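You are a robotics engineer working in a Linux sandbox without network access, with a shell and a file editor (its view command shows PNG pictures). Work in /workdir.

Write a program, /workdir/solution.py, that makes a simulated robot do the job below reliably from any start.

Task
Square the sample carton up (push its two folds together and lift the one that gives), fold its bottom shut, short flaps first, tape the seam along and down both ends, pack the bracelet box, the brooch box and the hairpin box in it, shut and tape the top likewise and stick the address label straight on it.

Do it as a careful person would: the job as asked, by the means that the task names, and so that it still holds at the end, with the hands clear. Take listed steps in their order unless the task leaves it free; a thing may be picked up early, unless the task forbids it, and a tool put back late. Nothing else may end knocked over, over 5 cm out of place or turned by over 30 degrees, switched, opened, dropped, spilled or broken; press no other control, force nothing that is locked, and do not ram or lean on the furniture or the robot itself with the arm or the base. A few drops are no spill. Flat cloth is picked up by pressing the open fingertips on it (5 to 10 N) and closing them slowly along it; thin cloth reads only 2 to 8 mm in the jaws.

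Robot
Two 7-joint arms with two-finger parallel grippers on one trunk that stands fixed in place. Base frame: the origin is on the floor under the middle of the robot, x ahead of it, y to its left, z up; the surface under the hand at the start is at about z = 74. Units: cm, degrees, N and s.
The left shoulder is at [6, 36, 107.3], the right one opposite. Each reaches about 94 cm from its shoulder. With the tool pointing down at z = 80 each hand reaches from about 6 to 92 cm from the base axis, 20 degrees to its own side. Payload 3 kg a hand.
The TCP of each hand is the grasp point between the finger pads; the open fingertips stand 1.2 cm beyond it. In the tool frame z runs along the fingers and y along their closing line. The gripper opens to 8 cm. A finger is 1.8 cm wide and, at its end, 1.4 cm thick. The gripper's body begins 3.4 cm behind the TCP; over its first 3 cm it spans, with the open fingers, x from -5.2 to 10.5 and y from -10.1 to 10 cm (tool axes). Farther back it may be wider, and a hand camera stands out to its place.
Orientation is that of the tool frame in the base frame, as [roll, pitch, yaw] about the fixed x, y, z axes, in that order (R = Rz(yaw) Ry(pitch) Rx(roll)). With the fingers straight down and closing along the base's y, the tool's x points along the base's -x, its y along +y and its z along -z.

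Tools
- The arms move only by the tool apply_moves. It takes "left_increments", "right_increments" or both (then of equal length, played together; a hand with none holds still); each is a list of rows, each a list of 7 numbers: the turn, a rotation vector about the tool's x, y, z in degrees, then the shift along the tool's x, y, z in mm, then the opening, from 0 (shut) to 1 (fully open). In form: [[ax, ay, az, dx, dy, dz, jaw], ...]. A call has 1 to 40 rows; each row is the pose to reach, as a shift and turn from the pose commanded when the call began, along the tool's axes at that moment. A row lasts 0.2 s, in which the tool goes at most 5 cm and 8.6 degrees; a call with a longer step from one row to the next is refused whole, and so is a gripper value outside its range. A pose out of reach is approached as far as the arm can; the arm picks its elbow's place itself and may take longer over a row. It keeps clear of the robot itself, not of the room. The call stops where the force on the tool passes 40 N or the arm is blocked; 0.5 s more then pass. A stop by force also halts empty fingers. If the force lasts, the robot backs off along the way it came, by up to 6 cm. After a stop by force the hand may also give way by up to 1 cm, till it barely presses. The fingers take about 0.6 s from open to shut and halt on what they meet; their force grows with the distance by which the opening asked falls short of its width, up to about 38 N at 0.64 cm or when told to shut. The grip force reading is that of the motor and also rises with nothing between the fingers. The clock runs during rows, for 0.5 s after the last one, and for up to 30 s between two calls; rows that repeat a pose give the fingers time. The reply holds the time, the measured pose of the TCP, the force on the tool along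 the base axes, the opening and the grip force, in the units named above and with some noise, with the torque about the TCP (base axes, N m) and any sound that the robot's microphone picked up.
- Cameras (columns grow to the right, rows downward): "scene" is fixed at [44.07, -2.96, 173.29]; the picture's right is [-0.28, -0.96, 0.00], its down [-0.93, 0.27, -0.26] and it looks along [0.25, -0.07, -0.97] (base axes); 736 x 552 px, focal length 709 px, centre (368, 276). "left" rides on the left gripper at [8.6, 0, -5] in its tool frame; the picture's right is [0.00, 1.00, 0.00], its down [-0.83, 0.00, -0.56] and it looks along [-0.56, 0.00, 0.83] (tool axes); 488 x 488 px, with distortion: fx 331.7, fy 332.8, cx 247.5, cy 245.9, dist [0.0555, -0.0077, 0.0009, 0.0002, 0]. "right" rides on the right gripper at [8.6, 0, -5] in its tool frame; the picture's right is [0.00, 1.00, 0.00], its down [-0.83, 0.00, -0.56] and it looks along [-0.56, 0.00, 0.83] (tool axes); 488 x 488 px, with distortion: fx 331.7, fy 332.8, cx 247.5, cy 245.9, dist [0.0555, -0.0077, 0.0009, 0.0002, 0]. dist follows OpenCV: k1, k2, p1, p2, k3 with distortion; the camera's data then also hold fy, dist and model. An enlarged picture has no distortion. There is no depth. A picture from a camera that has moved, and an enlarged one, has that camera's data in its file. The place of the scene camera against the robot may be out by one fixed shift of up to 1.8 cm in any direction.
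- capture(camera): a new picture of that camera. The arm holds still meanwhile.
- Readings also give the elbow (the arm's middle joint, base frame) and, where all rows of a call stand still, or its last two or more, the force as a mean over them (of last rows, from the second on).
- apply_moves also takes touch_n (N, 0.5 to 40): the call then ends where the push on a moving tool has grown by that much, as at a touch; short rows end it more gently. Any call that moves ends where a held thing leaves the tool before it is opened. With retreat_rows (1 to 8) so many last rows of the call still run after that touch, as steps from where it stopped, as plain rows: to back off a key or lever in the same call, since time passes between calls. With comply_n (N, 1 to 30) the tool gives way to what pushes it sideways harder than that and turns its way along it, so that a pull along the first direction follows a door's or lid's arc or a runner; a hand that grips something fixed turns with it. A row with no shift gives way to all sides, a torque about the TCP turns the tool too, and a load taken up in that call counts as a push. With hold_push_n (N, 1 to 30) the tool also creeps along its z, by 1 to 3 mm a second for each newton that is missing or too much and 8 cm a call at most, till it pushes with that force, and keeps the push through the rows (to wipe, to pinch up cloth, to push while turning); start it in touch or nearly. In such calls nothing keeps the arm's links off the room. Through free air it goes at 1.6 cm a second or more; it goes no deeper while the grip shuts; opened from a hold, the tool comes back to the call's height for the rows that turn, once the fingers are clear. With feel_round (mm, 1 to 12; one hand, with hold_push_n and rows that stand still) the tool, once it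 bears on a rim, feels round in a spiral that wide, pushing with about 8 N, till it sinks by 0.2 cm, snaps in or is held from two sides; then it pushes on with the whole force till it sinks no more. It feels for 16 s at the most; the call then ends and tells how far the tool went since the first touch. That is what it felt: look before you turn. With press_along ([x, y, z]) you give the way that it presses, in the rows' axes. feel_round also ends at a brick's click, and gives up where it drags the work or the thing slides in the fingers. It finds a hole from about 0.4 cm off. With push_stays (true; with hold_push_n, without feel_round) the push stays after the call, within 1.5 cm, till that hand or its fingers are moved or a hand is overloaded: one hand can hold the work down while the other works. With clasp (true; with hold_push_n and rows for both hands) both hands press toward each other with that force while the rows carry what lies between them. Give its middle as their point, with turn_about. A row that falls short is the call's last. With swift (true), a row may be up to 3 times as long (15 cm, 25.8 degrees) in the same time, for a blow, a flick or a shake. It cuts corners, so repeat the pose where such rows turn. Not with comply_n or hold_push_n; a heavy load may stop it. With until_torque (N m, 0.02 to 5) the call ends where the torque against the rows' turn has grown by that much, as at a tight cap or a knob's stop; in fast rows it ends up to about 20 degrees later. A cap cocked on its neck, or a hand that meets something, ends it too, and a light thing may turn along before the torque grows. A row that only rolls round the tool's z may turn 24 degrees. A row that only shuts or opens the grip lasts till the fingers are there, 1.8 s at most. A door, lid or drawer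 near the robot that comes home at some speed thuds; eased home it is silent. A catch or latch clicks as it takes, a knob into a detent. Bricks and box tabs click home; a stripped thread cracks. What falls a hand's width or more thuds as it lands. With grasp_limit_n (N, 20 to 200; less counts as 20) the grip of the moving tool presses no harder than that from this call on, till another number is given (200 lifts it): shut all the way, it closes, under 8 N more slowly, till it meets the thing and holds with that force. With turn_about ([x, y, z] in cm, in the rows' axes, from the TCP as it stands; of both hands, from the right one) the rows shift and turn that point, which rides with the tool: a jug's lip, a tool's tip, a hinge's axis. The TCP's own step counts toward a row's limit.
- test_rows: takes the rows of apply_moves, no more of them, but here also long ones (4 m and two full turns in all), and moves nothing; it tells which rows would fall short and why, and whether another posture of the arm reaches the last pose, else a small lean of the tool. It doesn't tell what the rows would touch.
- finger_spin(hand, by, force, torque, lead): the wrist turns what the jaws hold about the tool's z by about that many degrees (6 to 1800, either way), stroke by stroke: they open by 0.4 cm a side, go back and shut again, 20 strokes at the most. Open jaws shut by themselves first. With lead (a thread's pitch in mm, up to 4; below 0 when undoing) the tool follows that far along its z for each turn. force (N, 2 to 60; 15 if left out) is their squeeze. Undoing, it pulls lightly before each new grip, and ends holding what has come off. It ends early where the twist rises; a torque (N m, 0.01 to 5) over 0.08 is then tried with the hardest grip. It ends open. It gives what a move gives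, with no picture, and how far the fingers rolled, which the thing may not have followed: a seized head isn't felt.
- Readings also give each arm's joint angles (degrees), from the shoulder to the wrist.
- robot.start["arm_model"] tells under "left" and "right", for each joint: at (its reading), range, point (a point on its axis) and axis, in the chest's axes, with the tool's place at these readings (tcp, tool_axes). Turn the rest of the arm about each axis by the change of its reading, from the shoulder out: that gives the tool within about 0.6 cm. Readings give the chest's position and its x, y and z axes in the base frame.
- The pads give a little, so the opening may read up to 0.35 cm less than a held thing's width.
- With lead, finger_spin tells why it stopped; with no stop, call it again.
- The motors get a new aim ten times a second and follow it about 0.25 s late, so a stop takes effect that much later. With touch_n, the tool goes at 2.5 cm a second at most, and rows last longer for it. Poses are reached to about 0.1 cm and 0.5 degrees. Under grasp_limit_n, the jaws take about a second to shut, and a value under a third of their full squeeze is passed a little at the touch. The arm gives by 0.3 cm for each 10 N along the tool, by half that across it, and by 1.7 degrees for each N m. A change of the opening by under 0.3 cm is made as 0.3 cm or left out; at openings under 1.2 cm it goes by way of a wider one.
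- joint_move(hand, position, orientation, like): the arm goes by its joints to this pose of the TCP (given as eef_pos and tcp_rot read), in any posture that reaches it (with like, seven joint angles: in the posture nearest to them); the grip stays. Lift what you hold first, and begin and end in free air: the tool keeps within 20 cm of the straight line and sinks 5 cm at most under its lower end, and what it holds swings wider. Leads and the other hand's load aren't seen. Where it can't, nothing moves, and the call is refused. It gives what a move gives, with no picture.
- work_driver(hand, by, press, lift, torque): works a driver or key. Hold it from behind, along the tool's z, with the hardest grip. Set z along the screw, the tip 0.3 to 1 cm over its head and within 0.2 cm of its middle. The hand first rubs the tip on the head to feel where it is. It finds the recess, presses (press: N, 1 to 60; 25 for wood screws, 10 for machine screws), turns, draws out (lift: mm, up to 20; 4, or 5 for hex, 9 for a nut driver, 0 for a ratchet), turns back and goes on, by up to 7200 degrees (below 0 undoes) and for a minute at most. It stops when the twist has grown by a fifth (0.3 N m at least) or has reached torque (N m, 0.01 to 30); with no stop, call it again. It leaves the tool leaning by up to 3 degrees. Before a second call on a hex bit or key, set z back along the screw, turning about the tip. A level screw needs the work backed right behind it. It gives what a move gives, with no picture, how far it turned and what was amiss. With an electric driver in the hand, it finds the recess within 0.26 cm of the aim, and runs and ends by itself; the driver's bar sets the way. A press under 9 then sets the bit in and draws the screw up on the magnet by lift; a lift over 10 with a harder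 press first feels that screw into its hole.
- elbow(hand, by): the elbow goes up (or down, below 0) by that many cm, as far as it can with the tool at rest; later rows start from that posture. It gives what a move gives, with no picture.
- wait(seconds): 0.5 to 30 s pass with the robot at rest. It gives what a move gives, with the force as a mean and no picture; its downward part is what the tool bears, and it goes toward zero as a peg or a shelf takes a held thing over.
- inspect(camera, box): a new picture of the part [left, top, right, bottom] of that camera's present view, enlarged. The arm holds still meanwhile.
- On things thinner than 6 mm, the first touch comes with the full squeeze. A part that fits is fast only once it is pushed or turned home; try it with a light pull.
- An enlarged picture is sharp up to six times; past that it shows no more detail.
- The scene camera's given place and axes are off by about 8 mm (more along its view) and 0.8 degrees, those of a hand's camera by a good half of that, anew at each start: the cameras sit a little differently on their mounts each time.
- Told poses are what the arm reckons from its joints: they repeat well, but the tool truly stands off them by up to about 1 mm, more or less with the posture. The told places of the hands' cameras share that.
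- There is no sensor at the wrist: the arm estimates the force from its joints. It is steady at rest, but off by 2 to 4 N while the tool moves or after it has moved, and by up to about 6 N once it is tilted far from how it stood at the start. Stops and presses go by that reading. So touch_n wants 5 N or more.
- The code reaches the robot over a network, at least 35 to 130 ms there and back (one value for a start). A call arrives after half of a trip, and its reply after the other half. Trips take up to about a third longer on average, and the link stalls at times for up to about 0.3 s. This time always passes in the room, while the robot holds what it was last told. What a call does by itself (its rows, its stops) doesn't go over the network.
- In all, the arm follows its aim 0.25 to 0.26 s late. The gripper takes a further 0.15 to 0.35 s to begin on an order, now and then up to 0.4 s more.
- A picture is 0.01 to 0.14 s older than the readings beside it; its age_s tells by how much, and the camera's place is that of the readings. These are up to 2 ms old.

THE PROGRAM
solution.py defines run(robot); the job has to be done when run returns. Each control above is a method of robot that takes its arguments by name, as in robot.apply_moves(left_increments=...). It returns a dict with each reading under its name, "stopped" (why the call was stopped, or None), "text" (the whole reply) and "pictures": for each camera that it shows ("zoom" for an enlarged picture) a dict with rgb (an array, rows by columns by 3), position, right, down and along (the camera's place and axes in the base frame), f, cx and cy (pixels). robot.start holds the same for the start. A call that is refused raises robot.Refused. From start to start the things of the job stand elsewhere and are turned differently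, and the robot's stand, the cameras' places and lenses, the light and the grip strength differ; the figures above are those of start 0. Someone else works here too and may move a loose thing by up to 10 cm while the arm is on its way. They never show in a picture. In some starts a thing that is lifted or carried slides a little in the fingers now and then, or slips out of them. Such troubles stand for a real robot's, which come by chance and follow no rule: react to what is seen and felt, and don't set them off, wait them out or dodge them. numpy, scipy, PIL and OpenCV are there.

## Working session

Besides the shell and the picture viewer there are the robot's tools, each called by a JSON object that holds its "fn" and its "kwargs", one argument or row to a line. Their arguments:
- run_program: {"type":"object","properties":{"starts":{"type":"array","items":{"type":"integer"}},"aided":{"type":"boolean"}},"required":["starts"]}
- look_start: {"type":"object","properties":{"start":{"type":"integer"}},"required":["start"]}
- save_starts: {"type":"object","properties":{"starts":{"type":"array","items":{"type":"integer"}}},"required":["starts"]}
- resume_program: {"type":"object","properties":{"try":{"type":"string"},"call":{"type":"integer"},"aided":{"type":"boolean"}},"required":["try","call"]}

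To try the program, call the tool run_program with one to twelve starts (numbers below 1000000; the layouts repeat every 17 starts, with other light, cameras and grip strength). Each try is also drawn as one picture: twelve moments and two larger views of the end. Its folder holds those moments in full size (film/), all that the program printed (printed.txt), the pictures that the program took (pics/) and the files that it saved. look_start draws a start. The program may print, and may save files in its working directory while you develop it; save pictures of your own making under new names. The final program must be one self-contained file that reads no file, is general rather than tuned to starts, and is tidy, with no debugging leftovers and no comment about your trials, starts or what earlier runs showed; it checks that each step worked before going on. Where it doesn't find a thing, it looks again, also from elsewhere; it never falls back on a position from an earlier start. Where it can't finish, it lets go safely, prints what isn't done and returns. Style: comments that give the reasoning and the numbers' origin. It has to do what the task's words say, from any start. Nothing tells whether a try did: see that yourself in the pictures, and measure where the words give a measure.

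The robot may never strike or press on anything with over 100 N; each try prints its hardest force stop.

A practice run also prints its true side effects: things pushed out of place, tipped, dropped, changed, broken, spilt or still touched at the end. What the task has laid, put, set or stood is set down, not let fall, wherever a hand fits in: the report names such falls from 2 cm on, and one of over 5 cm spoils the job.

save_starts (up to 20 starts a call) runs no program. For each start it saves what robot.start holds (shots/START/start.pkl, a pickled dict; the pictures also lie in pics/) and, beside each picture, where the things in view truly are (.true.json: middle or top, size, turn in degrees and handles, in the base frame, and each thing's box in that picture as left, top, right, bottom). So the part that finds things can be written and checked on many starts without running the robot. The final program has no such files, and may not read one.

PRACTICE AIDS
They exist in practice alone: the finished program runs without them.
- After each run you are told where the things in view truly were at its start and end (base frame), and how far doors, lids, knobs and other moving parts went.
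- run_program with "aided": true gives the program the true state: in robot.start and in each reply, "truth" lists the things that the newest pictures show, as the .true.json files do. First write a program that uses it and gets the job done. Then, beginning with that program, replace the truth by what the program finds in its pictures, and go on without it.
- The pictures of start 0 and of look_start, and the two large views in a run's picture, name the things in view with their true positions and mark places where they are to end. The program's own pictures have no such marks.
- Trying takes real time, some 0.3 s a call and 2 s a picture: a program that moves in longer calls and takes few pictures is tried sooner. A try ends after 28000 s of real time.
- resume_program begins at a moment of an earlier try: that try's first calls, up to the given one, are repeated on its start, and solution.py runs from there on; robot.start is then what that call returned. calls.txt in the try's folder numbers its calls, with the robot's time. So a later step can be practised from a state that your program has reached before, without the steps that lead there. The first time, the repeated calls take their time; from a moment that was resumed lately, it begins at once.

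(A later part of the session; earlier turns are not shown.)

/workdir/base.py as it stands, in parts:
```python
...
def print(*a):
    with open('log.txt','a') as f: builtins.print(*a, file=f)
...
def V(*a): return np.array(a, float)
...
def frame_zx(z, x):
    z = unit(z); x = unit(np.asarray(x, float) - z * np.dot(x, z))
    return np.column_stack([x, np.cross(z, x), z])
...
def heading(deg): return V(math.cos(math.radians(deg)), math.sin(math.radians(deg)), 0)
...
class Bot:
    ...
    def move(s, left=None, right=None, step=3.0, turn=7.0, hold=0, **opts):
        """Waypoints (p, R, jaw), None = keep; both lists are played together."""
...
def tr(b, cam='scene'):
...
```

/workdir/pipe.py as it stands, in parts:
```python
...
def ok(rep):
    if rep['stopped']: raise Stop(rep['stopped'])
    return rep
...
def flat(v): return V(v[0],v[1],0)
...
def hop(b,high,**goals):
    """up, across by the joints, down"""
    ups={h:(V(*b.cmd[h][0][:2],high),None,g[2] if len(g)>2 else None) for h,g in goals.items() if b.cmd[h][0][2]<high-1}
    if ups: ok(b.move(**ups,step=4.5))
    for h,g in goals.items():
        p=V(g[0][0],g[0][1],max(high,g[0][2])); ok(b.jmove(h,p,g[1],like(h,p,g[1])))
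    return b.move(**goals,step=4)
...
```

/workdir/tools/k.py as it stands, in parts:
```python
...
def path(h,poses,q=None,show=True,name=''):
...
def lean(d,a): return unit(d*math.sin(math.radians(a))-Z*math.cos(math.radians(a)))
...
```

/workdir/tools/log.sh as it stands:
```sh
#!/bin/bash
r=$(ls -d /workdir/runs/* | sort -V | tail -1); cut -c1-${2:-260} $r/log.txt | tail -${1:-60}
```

View /workdir/view/m1.jpg

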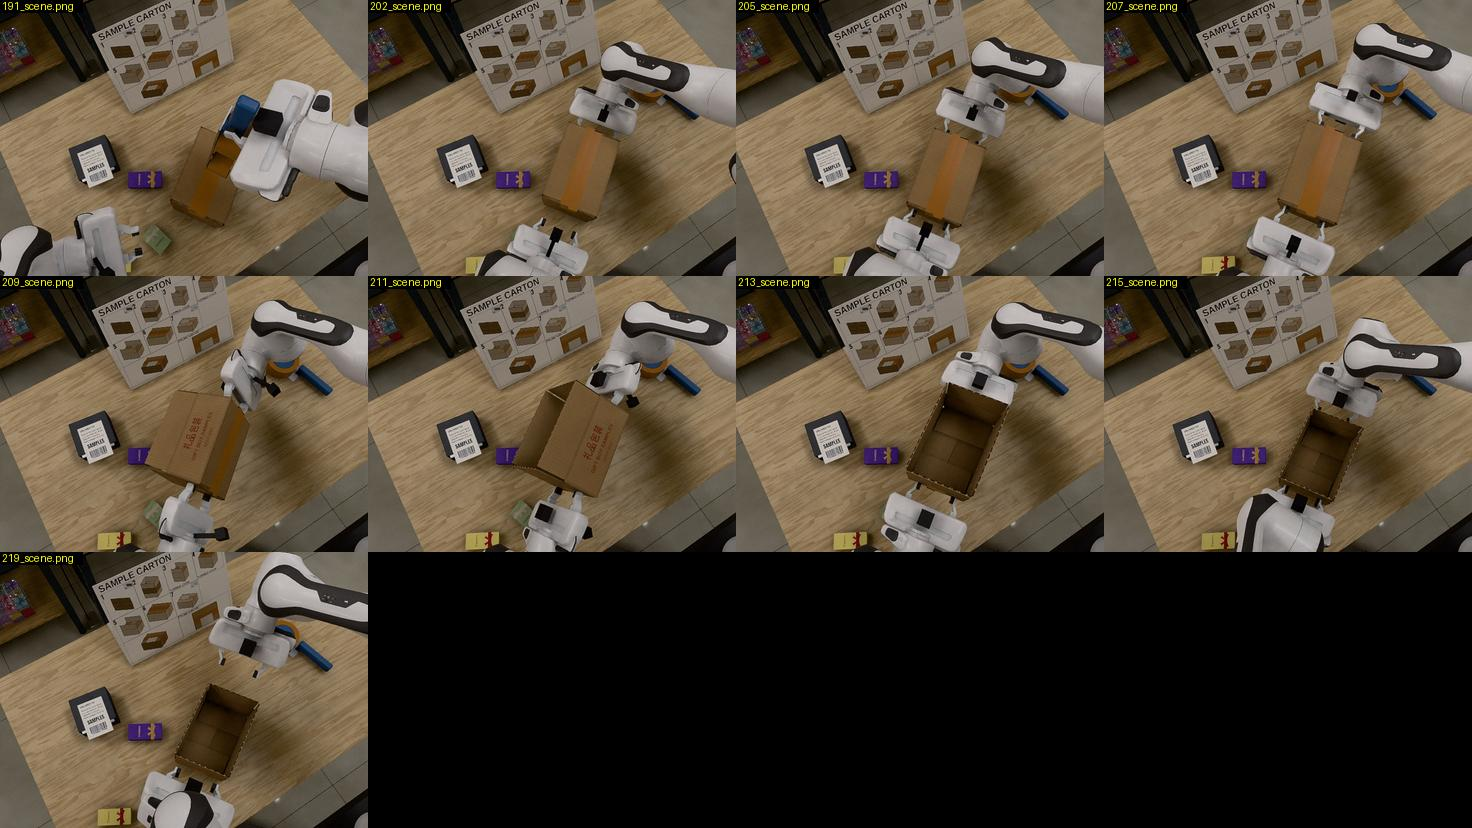

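```bash
cd /workdir; tail -1 runs/048*/calls.txt
cat >> pipe.py <<'E'
def on_flap(c,m,top,half,th,r,face):
    """point on a flap hinged at c-half*m; th>0 folds toward m; face=+1 inner, -1 outer"""
    t=math.radians(th); d=m*math.sin(t)+Z*math.cos(t); nn=m*math.cos(t)-Z*math.sin(t)
    return c-half*m+top*Z+r*d+face*0.18*nn
def tip_pose(point,R,x):
    return (point-R@V(x,0,1.2),R,1)
def spread(b,c,a,top):
    n=np.cross(Z,a)
    def P(m,th,r,le,inn=0,up=0):
        R=frame_zx(lean(m,le),-m)
        return tip_pose(on_flap(c,m,top,7.5,th,r,1)+inn*m+up*Z,R,0.9)
    both=lambda *q: dict(right=P(n,*q),left=P(-n,*q))
    ok(hop(b,104,**both(0,5.5,25,2,4))); ok(b.move(**both(0,5.5,25,2)))
    for th,le in ((0,25),(-20,25),(-40,25),(-60,15),(-80,8),(-100,0),(-115,0),(-130,0)):
        ok(b.move(**both(th,5.5,le),step=0.8,hold=2)); tr(b,None)
    ok(b.move(**both(-60,5.5,0,0,4))); tr(b)
E
cat > solution.py <<'E'
import sys; sys.path.insert(0,'/workdir')
from pipe import *
def run(robot):
    b = Bot(robot)
    def where():
        tr(b); a=heading(b.truth['sample carton']['yaw']); return flat(b.truth['inside']['top']),a,np.cross(Z,a)
    try:
        c,a,n=where()
        for k in ('front top flap','left top flap','inside','sample carton','bracelet box'): print({q:v for q,v in b.truth.get(k,{}).items() if q not in ('box','name')})
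        spread(b,c,a,83.8)
    except Stop as e: print('STOP',e); tr(b)
E
```

```text
173 307.9 s capture
```

{"fn": "resume_program", "kwargs": {
  "try": "048_start4",
  "call": 173,
  "aided": true
}}

```text
start 4: the program ran to its end; ended at 331 s after 16 calls; force stops 0; side effects: none; picture: runs/049_start4/film.png
truly, at the start (base frame, cm): sample carton middle [66.5, -14.0, 74.2], turned -93.0 degrees; bracelet box middle [68.0, 6.8, 75.6], turned 150.0 degrees; sample carton inside top [62.3, -13.8, 81.8], turned -93.0 degrees; brooch box middle [51.8, 11.8, 75.8], turned -61.0 degrees; hairpin box middle [51.0, 26.4, 75.5], turned 151.0 degrees; address label middle [78.5, 17.6, 81.5], turned -98.0 degrees; sample carton back bottom flap middle [57.1, -28.5, 75.1], turned to 0.0 degrees (shut 90.0, open 0.0); sample carton front bottom flap middle [57.9, -13.5, 74.2], turned to 0.0 degrees (shut 90.0, open 0.0); sample carton left bottom flap middle [58.5, -10.1, 74.8], turned to 0.0 degrees (shut 90.0, open 0.0); sample carton back wall middle [65.7, -29.0, 75.1], turned to 178.0 degrees (shut 90.0, open 0.0); sample carton left wall middle [66.7, -10.5, 74.8], turned to 2.0 degrees (shut 90.0, open 0.0); sample carton back top flap middle [74.3, -29.5, 75.1], turned to 0.0 degrees (shut 90.0, open 0.0); label feeder middle [81.0, 17.2, 77.7], turned -98.0 degrees; sample carton front top flap middle [75.2, -14.5, 74.2], turned to 0.0 degrees (shut 90.0, open 0.0); sample carton left top flap middle [75.0, -11.0, 74.8], turned to 0.0 degrees (shut 90.0, open 0.0); blue tape gun middle [68.7, -51.2, 76.9], turned 13.0 degrees
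truly, at the end (base frame, cm): sample carton middle [61.5, -6.2, 79.0], turned -57.0 degrees; bracelet box middle [68.0, 6.8, 75.6], turned 150.0 degrees; brooch box middle [50.7, 12.5, 75.8], turned -73.0 degrees; hairpin box middle [51.0, 26.4, 75.5], turned 151.0 degrees; address label middle [78.5, 17.6, 81.5], turned -98.0 degrees; sample carton front top flap middle [64.6, -4.2, 84.8], turned to -74.5 degrees (shut 90.0, open 0.0); sample carton back top flap middle [45.9, -17.1, 84.7], turned to -75.9 degrees (shut 90.0, open 0.0); sample carton back wall middle [49.0, -15.1, 79.0], turned to 92.6 degrees (shut 90.0, open 0.0); sample carton left top flap middle [49.2, -1.3, 87.2], turned to 1.4 degrees (shut 90.0, open 0.0); sample carton right top flap middle [61.3, -19.9, 87.2], turned to 1.4 degrees (shut 90.0, open 0.0); sample carton back bottom flap middle [52.2, -13.0, 74.2], turned to 90.3 degrees (shut 90.0, open 0.0); sample carton front bottom flap middle [58.3, -8.2, 74.2], turned to 90.3 degrees (shut 90.0, open 0.0); sample carton left wall middle [49.2, -1.2, 79.0], turned to 87.4 degrees (shut 90.0, open 0.0); sample carton right wall middle [61.3, -20.0, 79.0], turned to 87.4 degrees (shut 90.0, open 0.0); sample carton left bottom flap middle [51.4, -4.3, 74.6], turned to 90.0 degrees (shut 90.0, open 0.0); sample carton right bottom flap middle [59.1, -16.9, 74.6], turned to 90.0 degrees (shut 90.0, open 0.0)
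truly, parts that move: sample carton back bottom flap turns from 90 (shut) to 0 (open) degrees: 0 at the start, 0 to 90.4 on the way, 90.3 at the end; sample carton front bottom flap turns from 90 (shut) to 0 (open) degrees: 0 at the start, 0 to 90.3 on the way, 90.3 at the end; sample carton left bottom flap turns from 90 (shut) to 0 (open) degrees: 0 at the start, 0 to 91.4 on the way, 90 at the end; sample carton back wall turns from 90 (shut) to 0 (open) degrees: 178 at the start, 92.6 to 178 on the way, 92.6 at the end; sample carton left wall turns from 90 (shut) to 0 (open) degrees: 2 at the start, 2 to 87.4 on the way, 87.4 at the end; sample carton back top flap turns from 90 (shut) to 0 (open) degrees: 0 at the start, -145.4 to 1.2 on the way, -75.9 at the end; sample carton front top flap turns from 90 (shut) to 0 (open) degrees: 0 at the start, -142.8 to 1 on the way, -74.5 at the end; sample carton left top flap turns from 90 (shut) to 0 (open) degrees: 0 at the start, -0.5 to 4.6 on the way, 1.4 at the end
```

```bash
cd /workdir; tools/log.sh 60 320
```

```text
   T C[61.6, -6.0, 79.0] y-57.0 t90 in[55.2, -10.2, 74.8] -57.0 bt=1 bw=93 fb=90 ft=1 lb=90 lt=1 lw=87 rb=91 rt=2 rw=87
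{'centre': [61.6, -6.1, 87.6], 'handles': [[61.5, -6.1, 90.6]], 'moves': 'turns', 'axis': [0.55, -0.84, 0.0], 'pivot': [61.6, -6.0, 83.8], 'now': 1.0, 'shut_open': [90.0, 0.0]}
{'centre': [49.3, -1.2, 87.2], 'handles': [[49.3, -1.3, 90.2]], 'moves': 'turns', 'axis': [0.81, 0.59, 0.0], 'pivot': [49.2, -1.2, 83.4], 'now': 1.4, 'shut_open': [90.0, 0.0]}
{'top': [55.2, -10.2, 74.8], 'size': [20.8, 13.8], 'yaw': -57.0}
{'centre': [61.6, -6.0, 79.0], 'size': [22.0, 9.6, 0.4], 'yaw': -57.0, 'tilt': 90, 'foot_top_z': [74.2, 83.8]}
{'centre': [68.0, 6.8, 75.6], 'size': [5.0, 10.5, 3.2], 'yaw': 150.0, 'tilt': 0, 'foot_top_z': [74.0, 77.2]}
#2 t309.0 L [46.9 2.6 104.0] e0.0/0 F[-2 1 3] w8.0/0 R [65.2 -22.6 104.0] e0.1/0 F[2 -1 -1] w8.0/0 
#3 t312.2 J R [51.0 -12.9 104.0] e0.0/0 F[1 2 -0] w8.0/0 [ 14.3 -13.8  13.6 147.4  14.2  21.6 -16.7] 
#4 t315.3 J L [59.4 -7.4 104.0] e0.1/0 F[-0 1 -0] w8.0/0 [  14.2   35.9   26.3   75.9    8.5   79.9 -111.7] 
#5 t316.4 L [59.4 -7.5 94.8] e0.0/0 F[1 0 1] w8.0/0 R [51.0 -12.9 94.8] e0.1/0 F[-1 1 -0] w8.0/0 
#6 t317.4 L [59.4 -7.5 90.8] e0.1/0 F[0 2 1] w8.0/0 R [51.0 -12.8 90.8] e0.1/0 F[0 1 1] w8.0/0 
#7 t318.9 L [61.0 -6.4 90.8] e0.1/0 F[-2 -0 1] w8.0/0 R [49.4 -14.1 90.8] e0.1/0 F[2 4 2] w8.0/0 
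   T C[61.7, -6.0, 79.0] y-57.0 t90 in[55.2, -10.2, 74.8] -57.0 bb=90 bt=-6 bw=93 fb=90 ft=-6 lb=90 lt=1 lw=87 rt=2 rw=87
#8 t320.5 L [62.5 -5.5 90.4] e0.2/0 F[-5 -1 2] w8.0/0 R [47.8 -15.0 90.5] e0.1/0 F[4 6 0] w8.0/0 
   T C[61.6, -6.0, 79.0] y-57.0 t90 in[55.2, -10.2, 74.8] -57.0 bb=90 bt=-20 bw=93 fb=90 ft=-19 lb=90 lt=1 lw=87 rt=2 rw=87
#9 t322.1 L [63.9 -4.7 89.7] e0.4/0 F[-4 -3 4] w8.0/0 R [46.5 -15.8 89.8] e0.3/0 F[5 4 3] w8.0/0 
   T C[61.7, -6.0, 79.0] y-57.0 t90 in[55.2, -10.2, 74.8] -57.0 bb=90 bt=-35 bw=93 fb=90 ft=-35 lb=90 lt=1 lw=87 rt=2 rw=87
#10 t323.6 L [64.8 -4.0 88.3] e0.3/0 F[-2 -1 5] w8.0/0 R [45.5 -16.5 88.3] e0.2/0 F[3 2 4] w8.0/0 
   T C[61.7, -6.0, 79.0] y-57.0 t90 in[55.2, -10.2, 74.8] -57.0 bb=90 bt=-56 bw=93 fb=90 ft=-56 lb=90 lt=1 lw=87 rt=2 rw=87
#11 t325.3 L [65.4 -3.7 86.5] e0.3/0 F[-2 -2 4] w8.0/0 R [45.0 -16.8 86.4] e0.2/0 F[-0 3 5] w8.0/0 
   T C[61.7, -6.0, 79.0] y-57.0 t90 in[55.2, -10.2, 74.8] -57.0 bb=90 bt=-77 bw=93 fb=90 ft=-76 lb=90 lt=1 lw=87 rt=2 rw=87
#12 t326.8 L [65.4 -3.7 84.7] e0.4/0 F[-0 0 8] w8.0/0 R [45.1 -16.8 84.5] e0.3/0 F[-1 0 7] w8.0/0 
   T C[61.7, -6.0, 79.0] y-57.0 t90 in[55.2, -10.2, 74.8] -57.0 bb=90 bt=-101 bw=93 fb=90 ft=-98 lb=90 lt=1 lw=87 rb=90 rt=2
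#13 t328.2 L [65.0 -3.9 83.3] e0.4/0 F[2 2 8] w8.0/0 R [45.5 -16.5 83.2] e0.3/0 F[1 -0 9] w8.0/0 
   T C[61.7, -6.0, 79.0] y-57.0 t90 in[55.2, -10.2, 74.8] -57.0 bb=90 bt=-124 bw=93 fb=90 ft=-122 lb=90 lt=1 lw=87 rb=90 rt=2
#14 t329.6 L [64.6 -4.1 81.8] e0.3/0 F[4 2 4] w8.0/0 R [45.9 -16.2 81.6] e0.2/0 F[-3 -1 3] w8.0/0 
   T C[61.7, -6.0, 79.0] y-57.0 t90 in[55.2, -10.2, 74.8] -57.0 bb=90 bt=-145 bw=93 fb=90 ft=-143 lb=90 lt=1 lw=87 rb=90 rw=87
#15 t330.9 L [64.6 -4.1 91.8] e0.1/0 F[1 2 -0] w8.0/0 R [45.7 -16.3 91.8] e0.1/0 F[0 0 -1] w8.0/0 
   T C[61.5, -6.2, 79.0] y-57.0 t90 bb=90 bt=-76 bw=93 fb=90 ft=-74 lb=90 lt=1 lw=87 rb=90 rt=1 rw=87
```

```bash
cd /workdir && ls runs | tail -20
```

```text
030_start4
031_start4
032_start4
033_start4
034_start4
035_start4
036_start4
037_start4
038_start4
039_start4
040_start4
041_start4
042_start4
043_start4
044_start4
045_start4
046_start4
047_start4
048_start4
049_start4
```

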